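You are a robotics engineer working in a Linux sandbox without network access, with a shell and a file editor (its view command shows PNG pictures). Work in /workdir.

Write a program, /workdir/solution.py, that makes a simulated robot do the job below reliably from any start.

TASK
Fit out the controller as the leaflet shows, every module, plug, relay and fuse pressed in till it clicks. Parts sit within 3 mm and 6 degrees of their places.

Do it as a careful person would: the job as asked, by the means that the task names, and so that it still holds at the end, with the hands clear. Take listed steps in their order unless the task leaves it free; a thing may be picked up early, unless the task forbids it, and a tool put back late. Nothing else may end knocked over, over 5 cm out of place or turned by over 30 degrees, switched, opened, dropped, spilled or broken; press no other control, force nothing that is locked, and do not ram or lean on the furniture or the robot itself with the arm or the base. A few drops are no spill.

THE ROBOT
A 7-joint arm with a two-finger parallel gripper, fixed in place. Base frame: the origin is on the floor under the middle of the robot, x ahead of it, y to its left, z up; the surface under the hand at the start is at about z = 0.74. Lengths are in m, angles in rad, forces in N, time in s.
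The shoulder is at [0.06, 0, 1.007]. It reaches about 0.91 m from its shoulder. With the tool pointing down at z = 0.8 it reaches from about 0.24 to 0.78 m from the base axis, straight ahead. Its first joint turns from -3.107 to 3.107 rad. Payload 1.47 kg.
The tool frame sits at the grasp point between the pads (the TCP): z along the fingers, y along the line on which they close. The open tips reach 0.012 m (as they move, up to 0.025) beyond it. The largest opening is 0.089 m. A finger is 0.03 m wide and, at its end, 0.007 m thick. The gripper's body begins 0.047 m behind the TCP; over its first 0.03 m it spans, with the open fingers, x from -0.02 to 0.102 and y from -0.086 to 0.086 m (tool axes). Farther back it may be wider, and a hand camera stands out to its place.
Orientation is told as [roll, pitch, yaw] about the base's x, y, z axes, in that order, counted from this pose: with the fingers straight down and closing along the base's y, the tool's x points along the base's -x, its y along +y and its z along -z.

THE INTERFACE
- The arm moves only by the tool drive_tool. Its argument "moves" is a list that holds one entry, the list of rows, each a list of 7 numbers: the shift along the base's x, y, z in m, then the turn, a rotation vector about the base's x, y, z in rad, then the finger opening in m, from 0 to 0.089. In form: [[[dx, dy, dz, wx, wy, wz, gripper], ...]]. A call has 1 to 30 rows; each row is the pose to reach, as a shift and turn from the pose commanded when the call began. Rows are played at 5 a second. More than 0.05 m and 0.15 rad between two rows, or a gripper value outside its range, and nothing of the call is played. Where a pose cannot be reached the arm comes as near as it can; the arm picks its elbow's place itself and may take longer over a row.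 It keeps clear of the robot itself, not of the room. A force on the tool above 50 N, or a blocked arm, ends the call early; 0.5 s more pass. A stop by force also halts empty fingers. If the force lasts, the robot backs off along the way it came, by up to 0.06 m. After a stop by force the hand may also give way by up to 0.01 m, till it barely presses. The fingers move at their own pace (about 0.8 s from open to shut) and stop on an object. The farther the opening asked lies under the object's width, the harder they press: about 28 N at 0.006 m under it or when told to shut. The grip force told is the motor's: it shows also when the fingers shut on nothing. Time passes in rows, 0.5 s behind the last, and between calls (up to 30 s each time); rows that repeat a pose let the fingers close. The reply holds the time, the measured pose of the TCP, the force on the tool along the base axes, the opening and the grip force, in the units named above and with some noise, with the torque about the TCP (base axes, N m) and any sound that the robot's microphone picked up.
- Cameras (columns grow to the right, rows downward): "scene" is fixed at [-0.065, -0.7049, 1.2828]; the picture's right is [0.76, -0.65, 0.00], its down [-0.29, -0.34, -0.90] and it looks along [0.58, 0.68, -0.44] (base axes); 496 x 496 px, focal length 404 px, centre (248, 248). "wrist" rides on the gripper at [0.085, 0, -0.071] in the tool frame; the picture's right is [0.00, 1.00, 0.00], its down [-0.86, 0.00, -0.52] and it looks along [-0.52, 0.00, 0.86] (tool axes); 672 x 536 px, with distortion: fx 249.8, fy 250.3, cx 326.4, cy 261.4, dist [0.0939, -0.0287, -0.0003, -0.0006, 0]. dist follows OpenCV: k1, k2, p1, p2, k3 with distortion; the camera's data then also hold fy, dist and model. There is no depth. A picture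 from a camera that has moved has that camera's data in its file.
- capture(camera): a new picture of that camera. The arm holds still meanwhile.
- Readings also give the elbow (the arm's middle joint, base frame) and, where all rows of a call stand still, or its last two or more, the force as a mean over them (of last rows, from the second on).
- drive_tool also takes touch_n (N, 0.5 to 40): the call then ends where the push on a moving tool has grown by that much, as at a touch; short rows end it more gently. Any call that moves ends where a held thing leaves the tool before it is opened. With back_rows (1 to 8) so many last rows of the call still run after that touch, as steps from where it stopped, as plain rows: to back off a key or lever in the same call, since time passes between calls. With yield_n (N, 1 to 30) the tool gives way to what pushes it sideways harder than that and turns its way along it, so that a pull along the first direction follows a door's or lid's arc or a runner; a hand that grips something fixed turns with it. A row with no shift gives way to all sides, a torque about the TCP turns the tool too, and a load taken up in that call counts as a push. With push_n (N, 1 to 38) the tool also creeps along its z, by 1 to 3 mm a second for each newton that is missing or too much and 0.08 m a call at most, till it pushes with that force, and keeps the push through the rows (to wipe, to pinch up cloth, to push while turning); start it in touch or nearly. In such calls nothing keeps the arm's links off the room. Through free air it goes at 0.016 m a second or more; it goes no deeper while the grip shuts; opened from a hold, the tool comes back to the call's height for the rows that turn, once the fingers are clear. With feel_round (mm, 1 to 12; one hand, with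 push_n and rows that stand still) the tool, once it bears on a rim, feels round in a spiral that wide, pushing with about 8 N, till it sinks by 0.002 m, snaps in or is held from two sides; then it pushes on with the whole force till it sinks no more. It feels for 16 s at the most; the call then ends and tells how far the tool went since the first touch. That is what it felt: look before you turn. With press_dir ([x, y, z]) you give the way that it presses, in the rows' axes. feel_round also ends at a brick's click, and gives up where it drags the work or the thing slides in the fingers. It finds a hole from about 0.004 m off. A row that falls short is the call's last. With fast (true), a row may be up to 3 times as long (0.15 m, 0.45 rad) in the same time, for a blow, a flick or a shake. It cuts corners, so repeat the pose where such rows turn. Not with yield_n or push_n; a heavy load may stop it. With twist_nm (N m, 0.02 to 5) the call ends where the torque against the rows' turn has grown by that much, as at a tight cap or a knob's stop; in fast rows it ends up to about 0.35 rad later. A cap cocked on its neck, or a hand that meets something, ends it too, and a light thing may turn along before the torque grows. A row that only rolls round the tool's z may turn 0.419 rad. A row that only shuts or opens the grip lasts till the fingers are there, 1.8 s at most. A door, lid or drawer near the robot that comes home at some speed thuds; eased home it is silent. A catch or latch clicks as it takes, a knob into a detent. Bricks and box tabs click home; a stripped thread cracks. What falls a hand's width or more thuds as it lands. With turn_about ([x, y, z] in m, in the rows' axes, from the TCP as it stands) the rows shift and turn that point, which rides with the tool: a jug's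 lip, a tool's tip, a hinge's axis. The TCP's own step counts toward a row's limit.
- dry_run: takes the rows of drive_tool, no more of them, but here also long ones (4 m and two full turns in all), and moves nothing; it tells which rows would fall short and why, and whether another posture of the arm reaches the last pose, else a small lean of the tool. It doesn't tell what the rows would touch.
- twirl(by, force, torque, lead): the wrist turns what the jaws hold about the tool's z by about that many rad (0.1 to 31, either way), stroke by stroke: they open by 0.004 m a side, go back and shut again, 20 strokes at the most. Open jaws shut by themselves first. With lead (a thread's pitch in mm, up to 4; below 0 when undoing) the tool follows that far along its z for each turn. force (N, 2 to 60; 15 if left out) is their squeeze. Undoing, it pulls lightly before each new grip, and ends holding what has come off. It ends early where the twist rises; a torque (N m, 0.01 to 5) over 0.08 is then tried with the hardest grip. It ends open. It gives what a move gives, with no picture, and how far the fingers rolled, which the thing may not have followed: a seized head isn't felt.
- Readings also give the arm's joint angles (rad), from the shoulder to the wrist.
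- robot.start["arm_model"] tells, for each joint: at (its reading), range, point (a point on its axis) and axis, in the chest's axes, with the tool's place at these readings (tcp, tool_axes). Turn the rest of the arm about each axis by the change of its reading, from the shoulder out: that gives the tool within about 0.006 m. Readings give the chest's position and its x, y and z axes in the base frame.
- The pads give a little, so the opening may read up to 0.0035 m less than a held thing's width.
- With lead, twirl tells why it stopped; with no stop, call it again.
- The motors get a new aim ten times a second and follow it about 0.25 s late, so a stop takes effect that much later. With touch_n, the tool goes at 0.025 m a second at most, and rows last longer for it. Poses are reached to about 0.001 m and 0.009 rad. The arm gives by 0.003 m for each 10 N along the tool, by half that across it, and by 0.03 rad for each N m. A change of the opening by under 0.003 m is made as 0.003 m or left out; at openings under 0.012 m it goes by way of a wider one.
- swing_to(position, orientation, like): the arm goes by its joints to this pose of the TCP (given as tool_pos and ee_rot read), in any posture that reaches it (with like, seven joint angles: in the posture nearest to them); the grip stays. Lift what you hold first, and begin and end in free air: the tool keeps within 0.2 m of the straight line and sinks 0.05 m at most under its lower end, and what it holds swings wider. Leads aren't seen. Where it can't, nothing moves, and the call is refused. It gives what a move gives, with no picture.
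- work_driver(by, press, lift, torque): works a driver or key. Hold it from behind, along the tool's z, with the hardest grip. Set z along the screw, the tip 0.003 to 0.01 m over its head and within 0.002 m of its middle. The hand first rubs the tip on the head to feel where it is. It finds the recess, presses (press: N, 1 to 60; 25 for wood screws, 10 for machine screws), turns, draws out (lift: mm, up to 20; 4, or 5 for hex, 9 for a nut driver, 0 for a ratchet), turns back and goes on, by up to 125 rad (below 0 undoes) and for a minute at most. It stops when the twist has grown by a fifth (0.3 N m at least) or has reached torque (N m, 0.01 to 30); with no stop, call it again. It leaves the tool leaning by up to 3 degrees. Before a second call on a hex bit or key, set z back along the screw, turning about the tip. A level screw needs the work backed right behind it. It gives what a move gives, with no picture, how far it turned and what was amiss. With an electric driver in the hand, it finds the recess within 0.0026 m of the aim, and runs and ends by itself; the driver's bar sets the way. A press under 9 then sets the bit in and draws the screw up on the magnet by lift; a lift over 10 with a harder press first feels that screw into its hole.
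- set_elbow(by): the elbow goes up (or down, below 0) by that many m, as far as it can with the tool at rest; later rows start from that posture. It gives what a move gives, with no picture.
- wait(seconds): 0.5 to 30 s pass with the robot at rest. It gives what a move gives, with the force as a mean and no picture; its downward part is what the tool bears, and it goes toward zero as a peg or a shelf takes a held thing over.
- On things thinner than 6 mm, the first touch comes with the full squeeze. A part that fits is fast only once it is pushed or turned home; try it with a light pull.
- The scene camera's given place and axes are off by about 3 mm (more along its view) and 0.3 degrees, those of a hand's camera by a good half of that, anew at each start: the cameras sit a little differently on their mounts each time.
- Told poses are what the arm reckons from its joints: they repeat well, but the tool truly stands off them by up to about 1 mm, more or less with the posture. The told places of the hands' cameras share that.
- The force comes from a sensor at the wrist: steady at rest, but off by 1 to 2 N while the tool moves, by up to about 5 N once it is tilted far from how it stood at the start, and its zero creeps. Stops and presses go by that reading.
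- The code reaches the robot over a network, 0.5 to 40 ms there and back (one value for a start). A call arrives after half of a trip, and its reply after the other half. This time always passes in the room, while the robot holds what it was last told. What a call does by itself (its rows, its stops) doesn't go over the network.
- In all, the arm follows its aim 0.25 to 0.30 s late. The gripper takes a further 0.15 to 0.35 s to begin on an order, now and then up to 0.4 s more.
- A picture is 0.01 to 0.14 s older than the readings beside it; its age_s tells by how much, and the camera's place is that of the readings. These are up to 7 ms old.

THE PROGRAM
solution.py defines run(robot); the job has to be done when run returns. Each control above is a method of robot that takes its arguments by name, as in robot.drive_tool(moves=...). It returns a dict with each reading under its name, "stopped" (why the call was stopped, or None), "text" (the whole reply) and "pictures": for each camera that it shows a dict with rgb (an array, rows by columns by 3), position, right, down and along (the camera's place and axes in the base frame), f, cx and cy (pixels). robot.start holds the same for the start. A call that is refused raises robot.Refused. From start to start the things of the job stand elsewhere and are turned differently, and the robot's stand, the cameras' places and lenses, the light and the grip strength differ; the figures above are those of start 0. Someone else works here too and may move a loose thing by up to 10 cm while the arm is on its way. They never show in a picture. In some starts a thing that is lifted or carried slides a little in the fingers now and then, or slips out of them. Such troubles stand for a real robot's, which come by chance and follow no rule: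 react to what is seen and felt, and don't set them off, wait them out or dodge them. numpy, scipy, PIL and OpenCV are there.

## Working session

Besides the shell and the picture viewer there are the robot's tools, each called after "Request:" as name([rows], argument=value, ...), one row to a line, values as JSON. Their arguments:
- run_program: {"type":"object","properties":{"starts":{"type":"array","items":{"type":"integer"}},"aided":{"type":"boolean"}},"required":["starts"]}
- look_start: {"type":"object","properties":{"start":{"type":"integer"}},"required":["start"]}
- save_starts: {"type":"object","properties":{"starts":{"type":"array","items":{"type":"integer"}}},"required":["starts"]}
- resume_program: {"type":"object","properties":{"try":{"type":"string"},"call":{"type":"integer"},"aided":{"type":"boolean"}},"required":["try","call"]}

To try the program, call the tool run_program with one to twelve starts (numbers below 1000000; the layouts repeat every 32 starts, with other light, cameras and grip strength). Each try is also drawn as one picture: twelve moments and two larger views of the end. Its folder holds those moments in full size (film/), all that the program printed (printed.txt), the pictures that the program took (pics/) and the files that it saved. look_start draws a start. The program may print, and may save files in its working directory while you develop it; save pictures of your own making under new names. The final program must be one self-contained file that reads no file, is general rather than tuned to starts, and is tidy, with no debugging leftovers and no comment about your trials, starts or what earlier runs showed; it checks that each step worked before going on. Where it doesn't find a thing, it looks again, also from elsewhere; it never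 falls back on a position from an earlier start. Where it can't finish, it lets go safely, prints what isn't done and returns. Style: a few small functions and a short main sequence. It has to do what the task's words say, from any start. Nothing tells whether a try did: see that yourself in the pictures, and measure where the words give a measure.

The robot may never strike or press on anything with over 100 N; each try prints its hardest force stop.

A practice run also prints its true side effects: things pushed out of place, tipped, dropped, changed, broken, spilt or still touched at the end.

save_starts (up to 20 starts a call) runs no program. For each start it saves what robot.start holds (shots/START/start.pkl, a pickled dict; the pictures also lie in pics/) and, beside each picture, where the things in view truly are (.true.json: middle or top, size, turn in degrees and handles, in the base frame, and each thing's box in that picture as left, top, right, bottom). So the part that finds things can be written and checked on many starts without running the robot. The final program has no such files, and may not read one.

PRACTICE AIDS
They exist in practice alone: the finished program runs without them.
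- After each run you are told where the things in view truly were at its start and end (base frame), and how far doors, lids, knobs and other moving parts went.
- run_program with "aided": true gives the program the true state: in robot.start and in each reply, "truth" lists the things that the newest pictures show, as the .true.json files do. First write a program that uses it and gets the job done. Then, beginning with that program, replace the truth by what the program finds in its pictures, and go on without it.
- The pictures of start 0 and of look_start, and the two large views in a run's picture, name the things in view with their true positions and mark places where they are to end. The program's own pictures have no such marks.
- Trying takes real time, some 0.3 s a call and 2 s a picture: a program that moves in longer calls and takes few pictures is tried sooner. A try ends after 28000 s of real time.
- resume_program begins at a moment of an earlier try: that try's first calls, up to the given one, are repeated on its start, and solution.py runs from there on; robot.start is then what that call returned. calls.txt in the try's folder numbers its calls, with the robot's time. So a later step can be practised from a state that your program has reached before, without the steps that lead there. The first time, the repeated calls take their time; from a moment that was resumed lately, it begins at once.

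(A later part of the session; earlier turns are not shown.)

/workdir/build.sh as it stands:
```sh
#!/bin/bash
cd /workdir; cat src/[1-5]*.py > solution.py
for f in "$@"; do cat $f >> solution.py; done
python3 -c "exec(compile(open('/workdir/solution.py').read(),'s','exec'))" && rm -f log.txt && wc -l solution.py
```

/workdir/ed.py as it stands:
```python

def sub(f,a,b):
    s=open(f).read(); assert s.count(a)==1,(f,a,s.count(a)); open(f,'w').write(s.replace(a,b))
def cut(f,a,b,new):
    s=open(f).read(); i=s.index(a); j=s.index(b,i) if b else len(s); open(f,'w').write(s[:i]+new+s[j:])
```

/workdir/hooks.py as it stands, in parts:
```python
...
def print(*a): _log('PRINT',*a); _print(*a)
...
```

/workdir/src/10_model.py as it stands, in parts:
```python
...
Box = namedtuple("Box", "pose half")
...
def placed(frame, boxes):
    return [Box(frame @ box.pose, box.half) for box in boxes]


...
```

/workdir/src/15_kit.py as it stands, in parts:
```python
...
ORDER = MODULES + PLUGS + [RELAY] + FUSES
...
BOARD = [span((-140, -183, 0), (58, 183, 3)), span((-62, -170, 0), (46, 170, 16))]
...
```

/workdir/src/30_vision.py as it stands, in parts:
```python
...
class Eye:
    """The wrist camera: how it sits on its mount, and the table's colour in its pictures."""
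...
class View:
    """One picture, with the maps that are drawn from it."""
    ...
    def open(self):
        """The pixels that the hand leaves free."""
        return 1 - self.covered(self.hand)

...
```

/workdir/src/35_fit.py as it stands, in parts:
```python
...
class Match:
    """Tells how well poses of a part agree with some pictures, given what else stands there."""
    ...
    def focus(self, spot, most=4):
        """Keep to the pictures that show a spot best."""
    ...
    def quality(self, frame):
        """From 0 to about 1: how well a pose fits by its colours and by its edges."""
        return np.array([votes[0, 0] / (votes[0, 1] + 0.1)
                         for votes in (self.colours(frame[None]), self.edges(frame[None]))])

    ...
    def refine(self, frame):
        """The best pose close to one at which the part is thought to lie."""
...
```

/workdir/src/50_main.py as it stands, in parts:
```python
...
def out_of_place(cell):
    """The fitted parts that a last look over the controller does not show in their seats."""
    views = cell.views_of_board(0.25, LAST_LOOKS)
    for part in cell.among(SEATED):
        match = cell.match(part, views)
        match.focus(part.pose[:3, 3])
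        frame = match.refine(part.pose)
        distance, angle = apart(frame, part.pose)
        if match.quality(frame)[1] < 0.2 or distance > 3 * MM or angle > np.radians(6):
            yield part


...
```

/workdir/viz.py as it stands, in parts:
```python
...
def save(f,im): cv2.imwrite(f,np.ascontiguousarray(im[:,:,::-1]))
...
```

Request:
resume_program(try="027_start131", call=596, aided=true)

```text
start 131: the program crashed; ended at 947 s after 0 calls; force stops 0; side effects: none; picture: runs/028_start131/film.png
truly, at the start (base frame, m): grey power module middle [0.793, 0.364, 0.771], turned -70.0 degrees; orange supply plug middle [0.474, -0.224, 0.753], turned -87.0 degrees; black processor module middle [0.679, -0.231, 0.771], turned -90.0 degrees; purple memory key middle [0.524, 0.431, 0.753], turned -99.0 degrees; blue input module middle [0.671, 0.362, 0.771], turned -61.0 degrees; blue terminal plug middle [0.458, 0.287, 0.753], turned -96.0 degrees; red output module middle [0.789, -0.426, 0.771], turned -126.0 degrees; red terminal plug middle [0.669, -0.329, 0.753], turned -89.0 degrees; yellow analogue module middle [0.751, -0.336, 0.771], turned -55.0 degrees; yellow terminal plug middle [0.492, -0.272, 0.753], turned -91.0 degrees; green bus module middle [0.695, 0.229, 0.771], turned -112.0 degrees; green terminal plug middle [0.591, 0.22, 0.753], turned -112.0 degrees; plug-in relay middle [0.412, 0.339, 0.758], turned -123.0 degrees; plug-in relay middle [0.465, -0.179, 0.758], turned -58.0 degrees; plug-in relay middle [0.418, 0.239, 0.758], turned -114.0 degrees; plug-in relay middle [0.475, -0.33, 0.758], turned -112.0 degrees
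truly, at the end (base frame, m): grey power module middle [0.646, 0.116, 0.787], turned -90.0 degrees; orange supply plug middle [0.628, 0.116, 0.825], turned -90.0 degrees; black processor module middle [0.646, 0.048, 0.787], turned -90.0 degrees; purple memory key middle [0.628, 0.048, 0.825], turned -90.0 degrees; blue input module middle [0.646, -0.01, 0.787], turned -90.0 degrees; blue terminal plug middle [0.628, -0.01, 0.825], turned -90.0 degrees; red output module middle [0.646, -0.062, 0.787], turned -90.0 degrees; red terminal plug middle [0.628, -0.062, 0.825], turned -90.0 degrees; yellow analogue module middle [0.646, -0.114, 0.787], turned -90.0 degrees; yellow terminal plug middle [0.628, -0.114, 0.825], turned -90.0 degrees; green bus module middle [0.646, -0.166, 0.787], turned -90.0 degrees; green terminal plug middle [0.628, -0.166, 0.825], turned -90.0 degrees; plug-in relay middle [0.539, -0.052, 0.776], turned -90.0 degrees; plug-in relay middle [0.539, 0.04, 0.776], turned -90.0 degrees; plug-in relay middle [0.539, 0.132, 0.776], turned -90.0 degrees; plug-in relay middle [0.539, -0.006, 0.776], turned -90.0 degrees
Traceback (most recent call last):
  File "solution.py", line 1486, in run
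    cell=restore(robot)
  File "solution.py", line 1477, in restore
    cell=Cell(robot); cell.eye.mount=np.array([[0.999988, 0.003147, -0.00388, 0.000266], [-0.003139, 0.999993, 0.002114, -0.000117], [0.003886, -0.002101, 0.99999, 0.000971], [0.0, 0.0, 0.0, 1.0]]); cell.eye.table=np.float32([118.0, 110.0, 92.0]); cell.eye.to_tool=np.array([[-0.001886, 0.999998, 0.000393, -0.000612], [-0.855198, -0.001409, -0.5183, 0.036015], [-0.518298, -0.001313, 0.855199, 0.104382], [0.0, 0.0, 0.0, 1.0]])
  File "solution.py", line 1072, in __init__
    self.eye = Eye(robot.start["pictures"]["wrist"], self.arm.tool)
                   ~~~~~~~~~~~~~~~~~~~~~~~^^^^^^^^^
KeyError: 'wrist'
```

```bash
cd /workdir && sed -i "s/^    cell=restore(robot)/    robot.start['pictures']=robot.capture(camera='wrist')['pictures']; cell=restore(robot)/" exp12.py && ./build.sh hooks.py exp12.py
```

```text
1488 solution.py
```

Request:
resume_program(try="027_start131", call=596, aided=true)

```text
start 131: the program ran to its end; ended at 955 s after 11 calls; force stops 0; side effects: none; picture: runs/029_start131/film.png
truly, at the start (base frame, m): grey power module middle [0.793, 0.364, 0.771], turned -70.0 degrees; orange supply plug middle [0.474, -0.224, 0.753], turned -87.0 degrees; black processor module middle [0.679, -0.231, 0.771], turned -90.0 degrees; purple memory key middle [0.524, 0.431, 0.753], turned -99.0 degrees; blue input module middle [0.671, 0.362, 0.771], turned -61.0 degrees; blue terminal plug middle [0.458, 0.287, 0.753], turned -96.0 degrees; red output module middle [0.789, -0.426, 0.771], turned -126.0 degrees; red terminal plug middle [0.669, -0.329, 0.753], turned -89.0 degrees; yellow analogue module middle [0.751, -0.336, 0.771], turned -55.0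 degrees; yellow terminal plug middle [0.492, -0.272, 0.753], turned -91.0 degrees; green bus module middle [0.695, 0.229, 0.771], turned -112.0 degrees; green terminal plug middle [0.591, 0.22, 0.753], turned -112.0 degrees; plug-in relay middle [0.412, 0.339, 0.758], turned -123.0 degrees; plug-in relay middle [0.465, -0.179, 0.758], turned -58.0 degrees; plug-in relay middle [0.418, 0.239, 0.758], turned -114.0 degrees; plug-in relay middle [0.475, -0.33, 0.758], turned -112.0 degrees
truly, at the end (base frame, m): grey power module middle [0.646, 0.116, 0.787], turned -90.0 degrees; orange supply plug middle [0.628, 0.116, 0.825], turned -90.0 degrees; black processor module middle [0.646, 0.048, 0.787], turned -90.0 degrees; purple memory key middle [0.628, 0.048, 0.825], turned -90.0 degrees; blue input module middle [0.646, -0.01, 0.787], turned -90.0 degrees; blue terminal plug middle [0.628, -0.01, 0.825], turned -90.0 degrees; red output module middle [0.646, -0.062, 0.787], turned -90.0 degrees; red terminal plug middle [0.628, -0.062, 0.825], turned -90.0 degrees; yellow analogue module middle [0.646, -0.114, 0.787], turned -90.0 degrees; yellow terminal plug middle [0.628, -0.114, 0.825], turned -90.0 degrees; green bus module middle [0.646, -0.166, 0.787], turned -90.0 degrees; green terminal plug middle [0.628, -0.166, 0.825], turned -90.0 degrees; plug-in relay middle [0.539, -0.052, 0.776], turned -90.0 degrees; plug-in relay middle [0.539, 0.04, 0.776], turned -90.0 degrees; plug-in relay middle [0.539, 0.132, 0.776], turned -90.0 degrees; plug-in relay middle [0.539, -0.006, 0.776], turned -90.0 degrees
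[]
```

```bash
cd /workdir && cut -c1-150 runs/029_start131/log.txt; ls runs/029_start131/pics
```

```text
[955|10|p3]   refine power module [0.34, 0.81] moved [ 0.3 -0.2  0.1]  ERR[0.5 0.3 0.6] dyaw1 tilt0 
[955|11|p3]   refine processor module [0.27, 0.77] moved [ 0.4 -0.  -0.6]  ERR[ 0.6  0.5 -0. ] dyaw0 tilt0 
[955|11|p3]   refine input module [0.74, 0.81] moved [ 0.4 -0.4 -0.1]  ERR[0.7 0.1 0.4] dyaw0 tilt0 
[955|11|p3]   refine output module [0.54, 0.8] moved [ 0.4 -0.4 -0.1]  ERR[0.6 0.1 0.5] dyaw0 tilt0 
[955|11|p3]   refine analogue module [-0.16, 0.8] moved [ 0.6 -0.7  0. ]  ERR[ 0.9 -0.2  0.6] dyaw1 tilt0 
[955|11|p3]   refine bus module [0.43, 0.79] moved [ 0.4 -0.3 -0.2]  ERR[0.7 0.1 0.4] dyaw-0 tilt0 
[955|12|p3]   refine supply plug [0.5, 0.82] moved [ 0.  -0.5  0.1]  ERR[0.7 0.  0.2] dyaw-1 tilt0 
[955|12|p3]   refine memory key [0.0, 0.73] moved [-0.1 -0.4 -0.6]  ERR[ 0.7  0.1 -0.5] dyaw-0 tilt0 
[955|12|p3]   refine blue plug [0.0, 0.91] moved [ 0. -0. -0.]  ERR[0.8 0.4 0. ] dyaw-0 tilt0 
[955|12|p3]   refine red plug [0.09, 0.88] moved [ 0.1 -0.1  0. ]  ERR[0.9 0.4 0.1] dyaw-0 tilt0 
[955|12|p3]   refine yellow plug [0.0, 0.98] moved [ 0.1 -0.2  0.1]  ERR[0.9 0.3 0.2] dyaw0 tilt0 
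[955|12|p3]   refine green plug [0.14, 0.82] moved [ 0.2 -0.3 -0.5]  ERR[ 1.   0.2 -0.4] dyaw0 tilt0 
[955|13|p3]   refine relay [0.3, 0.77] moved [ 0.1 -0.1  0.6]  ERR[0.8 0.3 0.6] dyaw1 tilt0 
[955|13|p3]   refine relay [0.3, 0.83] moved [ 0.1 -0.2  0.5]  ERR[0.8 0.2 0.5] dyaw1 tilt0 
[955|13|p3]   refine relay [0.28, 0.77] moved [ 0.1 -0.1  0.4]  ERR[0.8 0.3 0.4] dyaw1 tilt0 
[955|13|p3]   refine relay [0.26, 0.6] moved [-0.  -0.4  0.2]  ERR[0.7 0.  0.3] dyaw1 tilt0 
[955|14|p3]   refine relay [0.28, 0.75] moved [ 0.2 -0.1  0.6]  ERR[  0.9 -45.7   0.7] dyaw1 tilt0 
[955|14|p3]   refine 1 A fuse [0.33, 0.61] moved [-0.  -0.2 -0.2]  
[955|14|p3]   refine 2 A fuse [0.64, 0.63] moved [ 0.1 -0.3 -0.1]  
[955|14|p3]   refine 4 A fuse [0.5, 0.64] moved [ 0.1 -0.  -0.1]  
653_wrist.json
653_wrist.png
657_wrist.json
657_wrist.png
660_wrist.json
660_wrist.png
663_wrist.json
663_wrist.png
```

```bash
cd /workdir && cat > tabs.py <<'EOF'
import sys,pickle,glob
exec(''.join(open(f).read() for f in sorted(glob.glob('/workdir/src/[1-5]*.py'))))
def load(run,n):
    d=pickle.load(open(f'runs/{run}/p{n:03d}.pkl','rb')); pic=dict(d['pic']); pic['rgb']=cv2.imdecode(d['png'],1); return d,pic
for run in ['027_start131','027_start106','027_start110']:
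    d9,pic=load(run,25); eye=Eye(pic,d9['tool']); eye.mount=d9['mount']; eye.table=d9['table']; eye.to_tool=d9['to_tool']
    V=[View(eye,load(run,n)[1],0.089) for n in (2,3,8)]
    B=d9['board']; out=[]
    for kind in ORDER:
        for seat in kind.seats:
            m=Match(kind,V,[],placed(B,BOARD),[Box(*b) for b in d9['leaflet']]); P=B@seat; m.focus(P[:3,3]); f=m.refine(P); out.append(round(float(m.quality(f)[1]),2))
    print(out)
EOF
python3 tabs.py
```

```text
[0.19, 0.16, 0.31, 0.21, 0.31, 0.24, 0.11, 0.26, 0.26, 0.29, 0.25, 0.09, 0.12, 0.19, 0.12, 0.27, 0.14, 0.2, 0.15, 0.14]
[0.21, 0.3, 0.31, 0.23, 0.41, 0.15, 0.09, 0.21, 0.25, 0.25, 0.24, 0.1, 0.17, 0.2, 0.18, 0.28, 0.14, 0.24, 0.21, 0.2]
[0.22, 0.2, 0.33, 0.22, 0.35, 0.13, 0.1, 0.22, 0.26, 0.25, 0.23, 0.09, 0.11, 0.2, 0.17, 0.29, 0.13, 0.28, 0.25, 0.15]
```

View /workdir/runs/029_start131/pics/660_wrist.png

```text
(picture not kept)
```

```bash
cd /workdir && python3 - <<'EOF'
from ed import *
sub('src/50_main.py','match.quality(frame)[1] < 0.2 or','match.quality(frame)[1] < 0.42 or')
EOF
rm -rf runs/*/pics; ./build.sh hooks.py
```

```text
1474 solution.py
```

Request:
run_program(starts=[132,133,134,135,136,137,138,139,140,141,142], aided=true)

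```text
start 132: the program ran to its end; ended at 1149 s after 665 calls; force stops 0; side effects: none; picture: runs/030_start132/film.png
truly, at the start (base frame, m): grey power module middle [0.793, 0.293, 0.771], turned -68.0 degrees; orange supply plug middle [0.552, -0.305, 0.753], turned -112.0 degrees; black processor module middle [0.744, -0.268, 0.771], turned -93.0 degrees; purple memory key middle [0.516, 0.345, 0.753], turned -117.0 degrees; blue input module middle [0.68, 0.3, 0.771], turned -113.0 degrees; blue terminal plug middle [0.512, 0.292, 0.753], turned -66.0 degrees; red output module middle [0.71, -0.469, 0.771], turned -63.0 degrees; red terminal plug middle [0.465, -0.314, 0.753], turned -59.0 degrees; yellow analogue module middle [0.764, -0.37, 0.771], turned -56.0 degrees; yellow terminal plug middle [0.616, -0.324, 0.753], turned -65.0 degrees; green bus module middle [0.676, 0.213, 0.771], turned -78.0 degrees; green terminal plug middle [0.506, 0.201, 0.753], turned -64.0 degrees; plug-in relay middle [0.404, 0.392, 0.758], turned -77.0 degrees; plug-in relay middle [0.446, -0.163, 0.758], turned -79.0 degrees; plug-in relay middle [0.409, 0.321, 0.758], turned -45.0 degrees; plug-in relay middle [0.599, -0.231, 0.758], turned -112.0 degrees
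truly, at the end (base frame, m): grey power module middle [0.646, 0.116, 0.787], turned -90.0 degrees; orange supply plug middle [0.628, 0.116, 0.825], turned -89.0 degrees; black processor module middle [0.646, 0.048, 0.787], turned -90.0 degrees; purple memory key middle [0.628, 0.048, 0.825], turned -90.0 degrees; blue input module middle [0.645, -0.01, 0.787], turned -90.0 degrees; blue terminal plug middle [0.628, -0.01, 0.825], turned -90.0 degrees; red output module middle [0.646, -0.062, 0.787], turned -90.0 degrees; red terminal plug middle [0.628, -0.062, 0.825], turned -90.0 degrees; yellow analogue module middle [0.646, -0.114, 0.787], turned -90.0 degrees; yellow terminal plug middle [0.628, -0.114, 0.825], turned -90.0 degrees; green bus module middle [0.646, -0.166, 0.787], turned -90.0 degrees; green terminal plug middle [0.628, -0.166, 0.825], turned -90.0 degrees; plug-in relay middle [0.539, -0.052, 0.776], turned -90.0 degrees; plug-in relay middle [0.539, 0.086, 0.776], turned -90.0 degrees; plug-in relay middle [0.539, -0.006, 0.776], turned -90.0 degrees; plug-in relay middle [0.539, 0.04, 0.776], turned -91.0 degrees
All parts are fitted.

start 133: the program ran to its end; ended at 1042 s after 623 calls; force stops 0; side effects: none; picture: runs/030_start133/film.png
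truly, at the start (base frame, m): grey power module middle [0.735, 0.401, 0.771], turned -96.0 degrees; orange supply plug middle [0.48, -0.157, 0.753], turned -58.0 degrees; black processor module middle [0.677, -0.246, 0.771], turned -87.0 degrees; purple memory key middle [0.525, 0.434, 0.753], turned -120.0 degrees; blue input module middle [0.78, 0.235, 0.771], turned -86.0 degrees; blue terminal plug middle [0.513, 0.248, 0.753], turned -124.0 degrees; red output module middle [0.777, -0.44, 0.771], turned -49.0 degrees; red terminal plug middle [0.587, -0.399, 0.753], turned -101.0 degrees; yellow analogue module middle [0.674, -0.307, 0.771], turned -100.0 degrees; yellow terminal plug middle [0.446, -0.326, 0.753], turned -117.0 degrees; green bus module middle [0.674, 0.219, 0.771], turned -90.0 degrees; green terminal plug middle [0.595, 0.255, 0.753], turned -127.0 degrees; plug-in relay middle [0.398, 0.355, 0.758], turned -91.0 degrees; plug-in relay middle [0.444, -0.206, 0.758], turned -89.0 degrees; plug-in relay middle [0.458, 0.329, 0.758], turned -107.0 degrees; plug-in relay middle [0.639, -0.4, 0.758], turned -119.0 degrees
truly, at the end (base frame, m): grey power module middle [0.646, 0.116, 0.787], turned -89.0 degrees; orange supply plug middle [0.628, 0.116, 0.825], turned -90.0 degrees; black processor module middle [0.646, 0.048, 0.787], turned -90.0 degrees; purple memory key middle [0.628, 0.048, 0.825], turned -90.0 degrees; blue input module middle [0.646, -0.01, 0.787], turned -90.0 degrees; blue terminal plug middle [0.628, -0.01, 0.825], turned -90.0 degrees; red output module middle [0.646, -0.062, 0.787], turned -90.0 degrees; red terminal plug middle [0.628, -0.062, 0.825], turned -90.0 degrees; yellow analogue module middle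 [0.646, -0.114, 0.787], turned -90.0 degrees; yellow terminal plug middle [0.628, -0.114, 0.825], turned -90.0 degrees; green bus module middle [0.646, -0.166, 0.787], turned -90.0 degrees; green terminal plug middle [0.628, -0.166, 0.825], turned -90.0 degrees; plug-in relay middle [0.539, -0.006, 0.776], turned -90.0 degrees; plug-in relay middle [0.539, 0.04, 0.776], turned -90.0 degrees; plug-in relay middle [0.539, 0.086, 0.776], turned -90.0 degrees; plug-in relay middle [0.539, -0.052, 0.776], turned -89.0 degrees
All parts are fitted.

start 134: the program ran to its end; ended at 1044 s after 651 calls; force stops 0; side effects: none; picture: runs/030_start134/film.png
truly, at the start (base frame, m): grey power module middle [0.812, 0.338, 0.771], turned -46.0 degrees; orange supply plug middle [0.463, -0.27, 0.753], turned -84.0 degrees; black processor module middle [0.675, -0.254, 0.771], turned -121.0 degrees; purple memory key middle [0.544, 0.452, 0.753], turned -116.0 degrees; blue input module middle [0.678, 0.319, 0.771], turned -102.0 degrees; blue terminal plug middle [0.505, 0.303, 0.753], turned -113.0 degrees; red output module middle [0.663, -0.48, 0.771], turned -92.0 degrees; red terminal plug middle [0.448, -0.341, 0.753], turned -125.0 degrees; yellow analogue module middle [0.711, -0.386, 0.771], turned -102.0 degrees; yellow terminal plug middle [0.653, -0.324, 0.753], turned -113.0 degrees; green bus module middle [0.67, 0.208, 0.771], turned -66.0 degrees; green terminal plug middle [0.526, 0.213, 0.753], turned -72.0 degrees; plug-in relay middle [0.408, 0.381, 0.758], turned -69.0 degrees; plug-in relay middle [0.465, -0.157, 0.758], turned -106.0 degrees; plug-in relay middle [0.4, 0.191, 0.758], turned -91.0 degrees; plug-in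 relay middle [0.626, -0.374, 0.758], turned -90.0 degrees
truly, at the end (base frame, m): grey power module middle [0.646, 0.116, 0.787], turned -90.0 degrees; orange supply plug middle [0.628, 0.116, 0.825], turned -90.0 degrees; black processor module middle [0.646, 0.048, 0.787], turned -90.0 degrees; purple memory key middle [0.628, 0.048, 0.825], turned -90.0 degrees; blue input module middle [0.646, -0.01, 0.787], turned -90.0 degrees; blue terminal plug middle [0.628, -0.01, 0.825], turned -90.0 degrees; red output module middle [0.646, -0.062, 0.787], turned -90.0 degrees; red terminal plug middle [0.628, -0.062, 0.825], turned -90.0 degrees; yellow analogue module middle [0.646, -0.114, 0.787], turned -90.0 degrees; yellow terminal plug middle [0.628, -0.114, 0.825], turned -90.0 degrees; green bus module middle [0.646, -0.166, 0.787], turned -90.0 degrees; green terminal plug middle [0.628, -0.166, 0.825], turned -90.0 degrees; plug-in relay middle [0.539, -0.052, 0.776], turned -90.0 degrees; plug-in relay middle [0.539, 0.04, 0.776], turned -90.0 degrees; plug-in relay middle [0.539, 0.086, 0.776], turned -90.0 degrees; plug-in relay middle [0.539, -0.006, 0.776], turned -90.0 degrees
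supply plug: the fingers did not shut on it squarely
All parts are fitted.

start 135: the program ran to its end; ended at 1093 s after 640 calls; force stops 0; side effects: none; picture: runs/030_start135/film.png
truly, at the start (base frame, m): grey power module middle [0.767, 0.406, 0.771], turned -73.0 degrees; orange supply plug middle [0.617, -0.255, 0.753], turned -91.0 degrees; black processor module middle [0.695, -0.27, 0.771], turned -84.0 degrees; purple memory key middle [0.512, 0.408, 0.753], turned -90.0 degrees; blue input module middle [0.669, 0.306, 0.771], turned -117.0 degrees; blue terminal plug middle [0.546, 0.306, 0.753], turned -89.0 degrees; red output module middle [0.753, -0.425, 0.771], turned -73.0 degrees; red terminal plug middle [0.522, -0.26, 0.753], turned -109.0 degrees; yellow analogue module middle [0.717, -0.341, 0.771], turned -104.0 degrees; yellow terminal plug middle [0.462, -0.319, 0.753], turned -106.0 degrees; green bus module middle [0.694, 0.217, 0.771], turned -61.0 degrees; green terminal plug middle [0.527, 0.201, 0.753], turned -70.0 degrees; plug-in relay middle [0.459, 0.394, 0.758], turned -101.0 degrees; plug-in relay middle [0.467, -0.145, 0.758], turned -63.0 degrees; plug-in relay middle [0.451, 0.176, 0.758], turned -122.0 degrees; plug-in relay middle [0.468, -0.251, 0.758], turned -119.0 degrees
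truly, at the end (base frame, m): grey power module middle [0.646, 0.116, 0.787], turned -90.0 degrees; orange supply plug middle [0.628, 0.116, 0.825], turned -90.0 degrees; black processor module middle [0.646, 0.048, 0.787], turned -90.0 degrees; purple memory key middle [0.628, 0.048, 0.825], turned -90.0 degrees; blue input module middle [0.646, -0.01, 0.787], turned -90.0 degrees; blue terminal plug middle [0.628, -0.01, 0.825], turned -90.0 degrees; red output module middle [0.646, -0.062, 0.787], turned -90.0 degrees; red terminal plug middle [0.628, -0.062, 0.825], turned -90.0 degrees; yellow analogue module middle [0.646, -0.114, 0.787], turned -90.0 degrees; yellow terminal plug middle [0.628, -0.114, 0.825], turned -90.0 degrees; green bus module middle [0.646, -0.166, 0.787], turned -90.0 degrees; green terminal plug middle [0.628, -0.166, 0.825], turned -90.0 degrees; plug-in relay middle [0.539, -0.052, 0.776], turned -89.0 degrees; plug-in relay middle [0.539, 0.04, 0.776], turned -90.0 degrees; plug-in relay middle [0.539, 0.132, 0.776], turned -90.0 degrees; plug-in relay middle [0.539, -0.006, 0.776], turned -90.0 degrees
All parts are fitted.

start 136: the program ran to its end; ended at 997 s after 612 calls; force stops 0; side effects: none; picture: runs/030_start136/film.png
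truly, at the start (base frame, m): grey power module middle [0.702, 0.369, 0.771], turned -88.0 degrees; orange supply plug middle [0.555, -0.245, 0.753], turned -93.0 degrees; black processor module middle [0.758, -0.266, 0.771], turned -56.0 degrees; purple memory key middle [0.497, 0.421, 0.753], turned -116.0 degrees; blue input module middle [0.674, 0.294, 0.771], turned -102.0 degrees; blue terminal plug middle [0.464, 0.248, 0.753], turned -67.0 degrees; red output module middle [0.781, -0.428, 0.771], turned -49.0 degrees; red terminal plug middle [0.637, -0.418, 0.753], turned -84.0 degrees; yellow analogue module middle [0.675, -0.356, 0.771], turned -71.0 degrees; yellow terminal plug middle [0.46, -0.2, 0.753], turned -119.0 degrees; green bus module middle [0.653, 0.194, 0.771], turned -79.0 degrees; green terminal plug middle [0.574, 0.261, 0.753], turned -52.0 degrees; plug-in relay middle [0.45, 0.341, 0.758], turned -57.0 degrees; plug-in relay middle [0.466, -0.271, 0.758], turned -116.0 degrees; plug-in relay middle [0.471, 0.18, 0.758], turned -48.0 degrees; plug-in relay middle [0.395, -0.236, 0.758], turned -76.0 degrees
truly, at the end (base frame, m): grey power module middle [0.646, 0.116, 0.787], turned -90.0 degrees; orange supply plug middle [0.628, 0.116, 0.825], turned -90.0 degrees; black processor module middle [0.646, 0.048, 0.787], turned -90.0 degrees; purple memory key middle [0.628, 0.048, 0.825], turned -90.0 degrees; blue input module middle [0.646, -0.01, 0.787], turned -90.0 degrees; blue terminal plug middle [0.628, -0.01, 0.825], turned -90.0 degrees; red output module middle [0.646, -0.062, 0.787], turned -90.0 degrees; red terminal plug middle [0.628, -0.062, 0.825], turned -90.0 degrees; yellow analogue module middle [0.646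, -0.114, 0.787], turned -90.0 degrees; yellow terminal plug middle [0.628, -0.114, 0.825], turned -90.0 degrees; green bus module middle [0.646, -0.166, 0.787], turned -90.0 degrees; green terminal plug middle [0.628, -0.166, 0.825], turned -90.0 degrees; plug-in relay middle [0.539, -0.052, 0.776], turned -89.0 degrees; plug-in relay middle [0.539, -0.006, 0.776], turned -90.0 degrees; plug-in relay middle [0.539, 0.132, 0.776], turned -90.0 degrees; plug-in relay middle [0.539, 0.04, 0.776], turned -90.0 degrees
All parts are fitted.

start 137: the program ran to its end; ended at 1034 s after 637 calls; force stops 0; side effects: none; picture: runs/030_start137/film.png
truly, at the start (base frame, m): grey power module middle [0.705, 0.402, 0.771], turned -114.0 degrees; orange supply plug middle [0.466, -0.188, 0.753], turned -112.0 degrees; black processor module middle [0.715, -0.254, 0.771], turned -84.0 degrees; purple memory key middle [0.486, 0.414, 0.753], turned -100.0 degrees; blue input module middle [0.711, 0.292, 0.771], turned -85.0 degrees; blue terminal plug middle [0.533, 0.292, 0.753], turned -74.0 degrees; red output module middle [0.782, -0.409, 0.771], turned -92.0 degrees; red terminal plug middle [0.452, -0.391, 0.753], turned -127.0 degrees; yellow analogue module middle [0.747, -0.336, 0.771], turned -88.0 degrees; yellow terminal plug middle [0.653, -0.306, 0.753], turned -86.0 degrees; green bus module middle [0.722, 0.194, 0.771], turned -77.0 degrees; green terminal plug middle [0.492, 0.218, 0.753], turned -121.0 degrees; plug-in relay middle [0.393, 0.264, 0.758], turned -105.0 degrees; plug-in relay middle [0.478, -0.282, 0.758], turned -77.0 degrees; plug-in relay middle [0.639, 0.235, 0.758], turned -111.0 degrees; plug-in relay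 middle [0.374, -0.314, 0.758], turned -58.0 degrees
truly, at the end (base frame, m): grey power module middle [0.646, 0.116, 0.787], turned -90.0 degrees; orange supply plug middle [0.628, 0.116, 0.825], turned -90.0 degrees; black processor module middle [0.646, 0.048, 0.787], turned -90.0 degrees; purple memory key middle [0.628, 0.048, 0.825], turned -90.0 degrees; blue input module middle [0.646, -0.01, 0.787], turned -90.0 degrees; blue terminal plug middle [0.628, -0.01, 0.825], turned -90.0 degrees; red output module middle [0.646, -0.062, 0.787], turned -90.0 degrees; red terminal plug middle [0.628, -0.062, 0.825], turned -90.0 degrees; yellow analogue module middle [0.646, -0.114, 0.787], turned -90.0 degrees; yellow terminal plug middle [0.628, -0.114, 0.825], turned -90.0 degrees; green bus module middle [0.646, -0.166, 0.787], turned -90.0 degrees; green terminal plug middle [0.628, -0.166, 0.825], turned -90.0 degrees; plug-in relay middle [0.539, 0.04, 0.776], turned -90.0 degrees; plug-in relay middle [0.539, -0.006, 0.776], turned -90.0 degrees; plug-in relay middle [0.539, 0.086, 0.776], turned -90.0 degrees; plug-in relay middle [0.539, -0.052, 0.776], turned -90.0 degrees
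supply plug: the fingers did not shut on it squarely
All parts are fitted.

start 138: the program ran to its end; ended at 1070 s after 643 calls; force stops 0; side effects: none; picture: runs/030_start138/film.png
truly, at the start (base frame, m): grey power module middle [0.609, 0.46, 0.771], turned -96.0 degrees; orange supply plug middle [0.613, -0.221, 0.753], turned -82.0 degrees; black processor module middle [0.733, -0.28, 0.771], turned -78.0 degrees; purple memory key middle [0.619, 0.349, 0.753], turned -81.0 degrees; blue input module middle [0.717, 0.291, 0.771], turned -85.0 degrees; blue terminal plug middle [0.532, 0.277, 0.753], turned -120.0 degrees; red output module middle [0.674, -0.449, 0.771], turned -52.0 degrees; red terminal plug middle [0.666, -0.345, 0.753], turned -111.0 degrees; yellow analogue module middle [0.797, -0.349, 0.771], turned -95.0 degrees; yellow terminal plug middle [0.543, -0.225, 0.753], turned -109.0 degrees; green bus module middle [0.692, 0.188, 0.771], turned -88.0 degrees; green terminal plug middle [0.567, 0.18, 0.753], turned -92.0 degrees; plug-in relay middle [0.437, 0.272, 0.758], turned -84.0 degrees; plug-in relay middle [0.421, -0.282, 0.758], turned -111.0 degrees; plug-in relay middle [0.441, 0.211, 0.758], turned -100.0 degrees; plug-in relay middle [0.466, -0.341, 0.758], turned -126.0 degrees
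truly, at the end (base frame, m): grey power module middle [0.646, 0.116, 0.787], turned -90.0 degrees; orange supply plug middle [0.628, 0.116, 0.825], turned -90.0 degrees; black processor module middle [0.646, 0.048, 0.787], turned -90.0 degrees; purple memory key middle [0.628, 0.048, 0.825], turned -90.0 degrees; blue input module middle [0.646, -0.01, 0.787], turned -90.0 degrees; blue terminal plug middle [0.628, -0.01, 0.825], turned -90.0 degrees; red output module middle [0.646, -0.062, 0.787], turned -90.0 degrees; red terminal plug middle [0.628, -0.062, 0.825], turned -90.0 degrees; yellow analogue module middle [0.646, -0.114, 0.787], turned -90.0 degrees; yellow terminal plug middle [0.628, -0.114, 0.825], turned -90.0 degrees; green bus module middle [0.646, -0.166, 0.787], turned -90.0 degrees; green terminal plug middle [0.628, -0.166, 0.825], turned -90.0 degrees; plug-in relay middle [0.539, 0.04, 0.776], turned -90.0 degrees; plug-in relay middle [0.539, -0.006, 0.776], turned -89.0 degrees; plug-in relay middle [0.539, 0.132, 0.776], turned -90.0 degrees; plug-in relay middle [0.539, -0.052, 0.776], turned -90.0 degrees
analogue module: it slipped out of the fingers
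All parts are fitted.

start 139: the program ran to its end; ended at 1191 s after 745 calls; force stops 0; side effects: none; picture: runs/030_start139/film.png
truly, at the start (base frame, m): grey power module middle [0.726, 0.434, 0.771], turned -110.0 degrees; orange supply plug middle [0.603, -0.307, 0.753], turned -71.0 degrees; black processor module middle [0.782, -0.264, 0.771], turned -63.0 degrees; purple memory key middle [0.551, 0.28, 0.753], turned -116.0 degrees; blue input module middle [0.788, 0.306, 0.771], turned -121.0 degrees; blue terminal plug middle [0.606, 0.269, 0.753], turned -93.0 degrees; red output module middle [0.683, -0.45, 0.771], turned -67.0 degrees; red terminal plug middle [0.587, -0.367, 0.753], turned -103.0 degrees; yellow analogue module middle [0.68, -0.343, 0.771], turned -76.0 degrees; yellow terminal plug middle [0.657, -0.229, 0.753], turned -77.0 degrees; green bus module middle [0.669, 0.198, 0.771], turned -76.0 degrees; green terminal plug middle [0.536, 0.244, 0.753], turned -93.0 degrees; plug-in relay middle [0.624, 0.401, 0.758], turned -117.0 degrees; plug-in relay middle [0.507, -0.231, 0.758], turned -117.0 degrees; plug-in relay middle [0.378, 0.241, 0.758], turned -59.0 degrees; plug-in relay middle [0.423, -0.337, 0.758], turned -76.0 degrees
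truly, at the end (base frame, m): grey power module middle [0.646, 0.116, 0.787], turned -90.0 degrees; orange supply plug middle [0.628, 0.116, 0.825], turned -90.0 degrees; black processor module middle [0.646, 0.048, 0.787], turned -90.0 degrees; purple memory key middle [0.628, 0.048, 0.825], turned -91.0 degrees; blue input module middle [0.646, -0.01, 0.787], turned -89.0 degrees; blue terminal plug middle [0.628, -0.01, 0.825], turned -90.0 degrees; red output module middle [0.646, -0.062, 0.787], turned -90.0 degrees; red terminal plug middle [0.628, -0.062, 0.825], turned -90.0 degrees; yellow analogue module middle [0.646, -0.114, 0.787], turned -90.0 degrees; yellow terminal plug middle [0.628, -0.114, 0.825], turned -90.0 degrees; green bus module middle [0.646, -0.166, 0.787], turned -90.0 degrees; green terminal plug middle [0.628, -0.166, 0.825], turned -90.0 degrees; plug-in relay middle [0.539, -0.052, 0.776], turned -90.0 degrees; plug-in relay middle [0.539, 0.04, 0.776], turned -90.0 degrees; plug-in relay middle [0.539, 0.086, 0.776], turned -90.0 degrees; plug-in relay middle [0.539, -0.006, 0.776], turned -90.0 degrees
supply plug: the fingers did not shut on it squarely
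4 A fuse: it slipped out of the fingers
All parts are fitted.

start 140: the program ran to its end; ended at 1054 s after 637 calls; force stops 2, the hardest at 50 N; side effects: none; picture: runs/030_start140/film.png
truly, at the start (base frame, m): grey power module middle [0.755, 0.391, 0.771], turned -75.0 degrees; orange supply plug middle [0.48, -0.142, 0.753], turned -61.0 degrees; black processor module middle [0.71, -0.228, 0.771], turned -68.0 degrees; purple memory key middle [0.554, 0.382, 0.753], turned -111.0 degrees; blue input module middle [0.801, 0.262, 0.771], turned -82.0 degrees; blue terminal plug middle [0.522, 0.241, 0.753], turned -69.0 degrees; red output module middle [0.715, -0.423, 0.771], turned -64.0 degrees; red terminal plug middle [0.522, -0.333, 0.753], turned -79.0 degrees; yellow analogue module middle [0.659, -0.341, 0.771], turned -100.0 degrees; yellow terminal plug middle [0.471, -0.222, 0.753], turned -79.0 degrees; green bus module middle [0.69, 0.222, 0.771], turned -88.0 degrees; green terminal plug middle [0.475, 0.123, 0.753], turned -117.0 degrees; plug-in relay middle [0.448, 0.259, 0.758], turned -130.0 degrees; plug-in relay middle [0.414, -0.178, 0.758], turned -58.0 degrees; plug-in relay middle [0.635, 0.287, 0.758], turned -51.0 degrees; plug-in relay middle [0.39, -0.256, 0.758], turned -116.0 degrees
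truly, at the end (base frame, m): grey power module middle [0.646, 0.116, 0.787], turned -90.0 degrees; black processor module middle [0.646, 0.048, 0.787], turned -90.0 degrees; purple memory key middle [0.628, 0.048, 0.825], turned -90.0 degrees; blue input module middle [0.646, -0.01, 0.787], turned -90.0 degrees; blue terminal plug middle [0.628, -0.01, 0.825], turned -90.0 degrees; red output module middle [0.646, -0.062, 0.787], turned -90.0 degrees; red terminal plug middle [0.628, -0.062, 0.825], turned -90.0 degrees; yellow analogue module middle [0.646, -0.114, 0.787], turned -90.0 degrees; yellow terminal plug middle [0.628, -0.114, 0.825], turned -90.0 degrees; green bus module middle [0.646, -0.166, 0.787], turned -90.0 degrees; green terminal plug middle [0.628, -0.166, 0.825], turned -90.0 degrees; plug-in relay middle [0.539, 0.086, 0.776], turned -90.0 degrees; plug-in relay middle [0.539, 0.04, 0.776], turned -90.0 degrees; plug-in relay middle [0.539, -0.052, 0.776], turned -90.0 degrees; plug-in relay middle [0.539, -0.006, 0.776], turned -90.0 degrees; plug-in relay middle [0.539, 0.132, 0.776], turned -90.0 degrees
All parts are fitted.

start 141: the program ran to its end; ended at 1290 s after 776 calls; force stops 0; side effects: none; picture: runs/030_start141/film.png
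truly, at the start (base frame, m): grey power module middle [0.761, 0.409, 0.771], turned -63.0 degrees; orange supply plug middle [0.522, -0.283, 0.753], turned -53.0 degrees; black processor module middle [0.72, -0.248, 0.771], turned -98.0 degrees; purple memory key middle [0.586, 0.341, 0.753], turned -58.0 degrees; blue input module middle [0.726, 0.315, 0.771], turned -116.0 degrees; blue terminal plug middle [0.499, 0.3, 0.753], turned -73.0 degrees; red output module middle [0.726, -0.423, 0.771], turned -108.0 degrees; red terminal plug middle [0.444, -0.365, 0.753], turned -132.0 degrees; yellow analogue module middle [0.686, -0.354, 0.771], turned -86.0 degrees; yellow terminal plug middle [0.44, -0.282, 0.753], turned -100.0 degrees; green bus module middle [0.67, 0.231, 0.771], turned -117.0 degrees; green terminal plug middle [0.492, 0.225, 0.753], turned -111.0 degrees; plug-in relay middle [0.639, 0.39, 0.758], turned -126.0 degrees; plug-in relay middle [0.642, -0.248, 0.758], turned -108.0 degrees; plug-in relay middle [0.4, 0.287, 0.758], turned -58.0 degrees; plug-in relay middle [0.505, -0.233, 0.758], turned -77.0 degrees
truly, at the end (base frame, m): grey power module middle [0.646, 0.116, 0.787], turned -90.0 degrees; orange supply plug middle [0.628, 0.116, 0.825], turned -90.0 degrees; black processor module middle [0.646, 0.048, 0.787], turned -90.0 degrees; purple memory key middle [0.628, 0.048, 0.825], turned -91.0 degrees; blue input module middle [0.646, -0.01, 0.787], turned -90.0 degrees; blue terminal plug middle [0.628, -0.01, 0.825], turned -90.0 degrees; red output module middle [0.646, -0.062, 0.787], turned -90.0 degrees; red terminal plug middle [0.628, -0.062, 0.825], turned -90.0 degrees; yellow analogue module middle [0.646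, -0.114, 0.787], turned -90.0 degrees; yellow terminal plug middle [0.628, -0.114, 0.825], turned -90.0 degrees; green bus module middle [0.646, -0.166, 0.787], turned -90.0 degrees; green terminal plug middle [0.628, -0.166, 0.825], turned -90.0 degrees; plug-in relay middle [0.539, -0.052, 0.776], turned -90.0 degrees; plug-in relay middle [0.539, -0.006, 0.776], turned -90.0 degrees; plug-in relay middle [0.539, 0.086, 0.776], turned -90.0 degrees; plug-in relay middle [0.539, 0.04, 0.776], turned -90.0 degrees
input module: it slipped out of the fingers
input module: it slipped out of the fingers
All parts are fitted.

start 142: the program ran to its end; ended at 1251 s after 736 calls; force stops 0; side effects: none; picture: runs/030_start142/film.png
truly, at the start (base frame, m): grey power module middle [0.656, 0.419, 0.771], turned -56.0 degrees; orange supply plug middle [0.535, -0.257, 0.753], turned -91.0 degrees; black processor module middle [0.693, -0.256, 0.771], turned -93.0 degrees; purple memory key middle [0.455, 0.367, 0.753], turned -120.0 degrees; blue input module middle [0.669, 0.32, 0.771], turned -92.0 degrees; blue terminal plug middle [0.493, 0.19, 0.753], turned -122.0 degrees; red output module middle [0.717, -0.438, 0.771], turned -85.0 degrees; red terminal plug middle [0.465, -0.328, 0.753], turned -82.0 degrees; yellow analogue module middle [0.671, -0.333, 0.771], turned -88.0 degrees; yellow terminal plug middle [0.52, -0.331, 0.753], turned -57.0 degrees; green bus module middle [0.663, 0.246, 0.771], turned -63.0 degrees; green terminal plug middle [0.582, 0.21, 0.753], turned -80.0 degrees; plug-in relay middle [0.45, 0.411, 0.758], turned -120.0 degrees; plug-in relay middle [0.383, -0.205, 0.758], turned -54.0 degrees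; plug-in relay middle [0.525, 0.332, 0.758], turned -86.0 degrees; plug-in relay middle [0.483, -0.246, 0.758], turned -69.0 degrees
truly, at the end (base frame, m): grey power module middle [0.646, 0.116, 0.787], turned -90.0 degrees; orange supply plug middle [0.628, 0.116, 0.825], turned -90.0 degrees; black processor module middle [0.646, 0.048, 0.787], turned -90.0 degrees; purple memory key middle [0.628, 0.048, 0.825], turned -90.0 degrees; blue input module middle [0.646, -0.01, 0.787], turned -90.0 degrees; blue terminal plug middle [0.628, -0.01, 0.825], turned -90.0 degrees; red output module middle [0.646, -0.062, 0.787], turned -90.0 degrees; red terminal plug middle [0.628, -0.062, 0.825], turned -90.0 degrees; yellow analogue module middle [0.646, -0.114, 0.787], turned -89.0 degrees; yellow terminal plug middle [0.628, -0.114, 0.825], turned -90.0 degrees; green bus module middle [0.646, -0.166, 0.787], turned -90.0 degrees; green terminal plug middle [0.628, -0.166, 0.825], turned -90.0 degrees; plug-in relay middle [0.539, -0.052, 0.776], turned -90.0 degrees; plug-in relay middle [0.539, 0.04, 0.776], turned -89.0 degrees; plug-in relay middle [0.539, 0.086, 0.776], turned -90.0 degrees; plug-in relay middle [0.539, -0.006, 0.776], turned -90.0 degrees
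processor module: it slipped out of the fingers
analogue module: it slipped out of the fingers
analogue module: it slipped out of the fingers
yellow plug: it slipped out of the fingers
All parts are fitted.
```

```bash
cd /workdir; grep -H "UNSEATED\|REFUSED" runs/030_*/log.txt | cut -c1-120; grep -B4 -A5 "above 50\|50 N\|force on the tool" runs/030_start140/log.txt | cut -c1-210 | head -40; echo; for s in 134 137 139; do grep -B6 -A12 "squarely" runs/030_start$s/log.txt | grep -v "refine [^s]" | cut -c1-200; echo; done; for s in runs/030_*; do tail -21 $s/log.txt | grep refine | sed 's/.*\[[-0-9.]*, \([0-9.]*\)\] moved.*/\1/' | sort -n | head -3 | tr '\n' ' '; echo; done
```

```text
runs/030_start141/log.txt:[327|427|p48]    REFUSED it found no way there; nothing moved [0.48, 0.64, 0.09, 1.82, 0.94, 1
[846|963|p67]   refine relay [0.56, 0.8] moved [ 0.4 -0.4  0.2]  ERR[ 0.3 -0.9  0.2] dyaw2 tilt0 
[852|968|p68]   held (array([-0.4, -0.3, -0. ]), [0.19, 0.63], ' ERR[-0.2 -1.2 -0.8] dyaw-0 tilt0')
[852|968|p68]   gripped 0.022 28.5
[855|973|p69]   slide 1.0 [0.1 0.  0.2] [-0.  -0.7  0. ]  ERR[ 0.2 -0.6 -0.2] dyaw-0 tilt0
[859|976|p69]    reply ['stopped in row 5: the force on the tool passed its limit at 50 N (the readings are from after the stop); the c']
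[859|976|p69]    drive fell short [-0.4  0.8  6.9] [ 0.1 -0.1 -0.1] [-0.5  0.4  2.9] stopped in row 5: th
[868|987|p69]   press {'feel_round': 5} snaps 1 went [-1.6 -0.7 -6.2] [0.6 0.2 1.8]
[877|993|p69]    drive fell short [ 0.1 -0.1  5.2] [-0.1 -0.2 -0. ] [0.4 0.1 0.7] stopped in row 12: t
[880|998|p69]   press {'slant': 0.42} snaps 0 went [-0.5  0.3 -1.3] [1.8 0.8 2.7]
[881|999|p69] MOVE relay seat from [634.9 285.9 757.9] yaw38 up[0.0, 0.0, 1.0] axis 1  lean 5 twist -0.2 tip [ 0.3  0.  -4. ]
--
[1012|1132|p80]   held (array([-0.8,  0.2,  0. ]), [0.49, 0.66], '')
[1012|1132|p80]   gripped 0.014 28.0
[1016|1136|p81]   slide 1.0 [-0.5  0.  -0.4] [ 0.  -0.3 -0. ] 
[1019|1139|p81]    drive fell short [-0.1 -0.4  5.1] [-0.2 -0.1 -0. ] [ 0.7 -0.4  1. ] stopped in row 6: th
[1021|1141|p81]    reply ['stopped in row 6: the force on the tool passed its limit at 50 N (the readings are from after the stop); the c']
[1021|1141|p81]   press {'feel_round': 5} snaps 0 went [-1.1  1.2  0. ] [-0.1  0.5  1.5]
[1024|1145|p82]   slide 1.0 [-0.5  0.   0.3] [ 0.  -0.5 -0. ] 
[1027|1149|p82]    drive fell short [-0.9  0.3  5.8] [0.  0.4 0.1] [-1.9  1.8  3.8] stopped in row 6: th
[1031|1153|p82]   press {'feel_round': 5} snaps 1 went [-0.1  0.9 -6.9] [-0.1  0.1  2.3]
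[1040|1158|p82]    drive fell short [ 0.5 -0.   3. ] [ 0.1 -0.  -0.1] [ 0.6 -0.4  0.7] stopped in row 13: t

[367|454|p38]   press {'slant': 0.42} snaps 0 went [-0.1  0.  -0.1] [ 0.6 -1.2  3.7]
[368|455|p38] MOVE supply plug seat from [ 463.6 -269.4  753. ] yaw6 up[0.0, 0.0, 1.0] axis 1  lean 0 twist -0.7 tip [0. 0. 0.]
[374|460|p39]   refine supply plug [0.57, 0.9] moved [-0.5 -0.3 -0.2]  ERR[ 0.1  0.2 -0.2] dyaw0 tilt0 
[379|466|p40]   held (array([-0.1,  1.1, -0. ]), [-0.36, 0.08], ' ERR[51.   6.3 -0.2] dyaw0 tilt0')
[381|467|p40] PRINT supply plug: the fingers did not shut on it squarely
[383|468|p40]  EXAMINE supply plug lost
[399|483|p43]  find supply plug [41, 42, 43] region [0.473, -0.27, 0.234] 0.62 [ 412.9 -274.2  753. ] yaw-173 up[0.0, 0.0, 1.0]  ERR[0.9 0.8 0. ] dyaw-179 tilt0
[399|483|p43]   refine supply plug [0.5, 0.75] moved [-0.1 -0.2  0. ]  ERR[0.8 0.7 0. ] dyaw1 tilt0 
[399|484|p43]  EXAMINE supply plug doubtful
[416|500|p46]  find supply plug [44, 45, 46] region [0.412, -0.274, 0.048] 0.74 [ 412.6 -274.2  753. ] yaw-174 up[0.0, 0.0, 1.0]  ERR[0.6 0.8 0. ] dyaw180 tilt0
[416|500|p46]   refine supply plug [0.66, 0.84] moved [ 0.  -0.1  0.2]  ERR[0.6 0.7 0.2] dyaw-0 tilt0 

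[338|375|p36]    drive fell short [ 0.  -0.4  2.9] [0.1 0.1 0.2] [-0.1  0.7  0.7] stopped in row 13: t
[342|379|p36]   press {'slant': 0.42} snaps 0 went [-0.1  1.3 -0.6] [0.3 1.4 3. ]
[343|381|p36] MOVE supply plug seat from [ 465.6 -188.7  753. ] yaw-22 up[0.0, 0.0, 1.0] axis 1  lean 0 twist -0.0 tip [0. 0. 0.]
[348|385|p37]   refine supply plug [0.8, 0.8] moved [ 0.5  0.2 -0. ]  ERR[ 0.1 -0.5 -0. ] dyaw-0 tilt0 
[354|390|p38]   held (array([-0.6, -1.5,  0. ]), [-0.38, -0.19], ' ERR[  0.5 -96.   -0. ] dyaw7 tilt0')
[355|391|p38] PRINT supply plug: the fingers did not shut on it squarely
[356|391|p38]  EXAMINE supply plug lost
[372|407|p41]  find supply plug [39, 40, 41] region [0.475, -0.188, 0.237] 0.7 [464.2 -94.1 753. ] yaw-29 up[0.0, 0.0, 1.0]  ERR[-0.8 -0.1  0. ] dyaw0 tilt0
[372|407|p41]   refine supply plug [0.82, 0.62] moved [ 0.1 -0.1 -0.7]  ERR[-0.7 -0.2 -0.7] dyaw-0 tilt0 
[372|409|p41]  EXAMINE supply plug doubtful
[390|424|p44]  find supply plug [42, 43, 44] region [0.464, -0.094, 0.048] 0.68 [464.6 -94.5 753. ] yaw150 up[0.0, 0.0, 1.0]  ERR[-0.4 -0.5  0. ] dyaw179 tilt0
[390|424|p44]   refine supply plug [0.71, 0.65] moved [-0.   0.2 -0.4]  ERR[-0.4 -0.3 -0.4] dyaw-2 tilt0 
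[390|424|p44] MOVE supply plug seat from [464.6 -94.3 752.6] yaw-31 up[0.0, 0.0, 1.0] axis 1  lean 0 twist 0.3 tip [0. 0. 0.]

[387|477|p38] MOVE supply plug seat from [ 602.5 -307.5  753. ] yaw19 up[0.0, 0.0, 1.0] axis 1  lean 0 twist -0.8 tip [0. 0. 0.]
[391|481|p39]   refine supply plug [0.73, 0.86] moved [-0.1 -0.2  0.1]  ERR[-0.6 -0.7  0.1] dyaw-0 tilt0 
[397|486|p40]   held (array([ 0.5, -1.4,  0. ]), [-0.45, -0.18], ' ERR[-85.1  16.9   0.1] dyaw-1 tilt0')
[398|487|p40] PRINT supply plug: the fingers did not shut on it squarely
[400|488|p40]  EXAMINE supply plug lost
[418|505|p43]  find supply plug [41, 42, 43] region [0.602, -0.308, 0.258] 0.79 [ 687.6 -327.4  753. ] yaw-160 up[0.0, 0.0, 1.0]  ERR[-0.4 -1.4  0. ] dyaw180 tilt0
[418|505|p43]   refine supply plug [0.75, 0.85] moved [-0.3  0.   0.4]  ERR[-0.7 -1.3  0.4] dyaw-0 tilt0 
[418|506|p43]  EXAMINE supply plug doubtful
[436|522|p46]  find supply plug [44, 45, 46] region [0.687, -0.328, 0.048] 0.79 [ 687.7 -327.3  753. ] yaw19 up[0.0, 0.0, 1.0]  ERR[-0.3 -1.3  0. ] dyaw-1 tilt0
[436|522|p46]   refine supply plug [0.73, 0.86] moved [ 0.  -0.   0.3]  ERR[-0.3 -1.4  0.3] dyaw-1 tilt0 

0.61 0.63 0.64 
0.57 0.63 0.68 
0.61 0.66 0.69 
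0.54 0.57 0.62 
0.59 0.62 0.66 
0.54 0.59 0.64 
0.53 0.54 0.6 
0.55 0.56 0.67 
0.57 0.64 0.69 
0.61 0.66 0.67 
0.57 0.6 0.65 
```

```bash
cd /workdir && ls runs/030_start140/pics | tail -6; python3 - <<'EOF'
import glob
from PIL import Image
f=sorted(glob.glob('/workdir/runs/030_start140/pics/*_wrist.png'))[-3]
Image.open(f).crop((0,0,672,340)).save('/workdir/v/a.png')
EOF
```

```text
686_wrist.json
686_wrist.png
689_wrist.json
689_wrist.png
692_wrist.json
692_wrist.png
```

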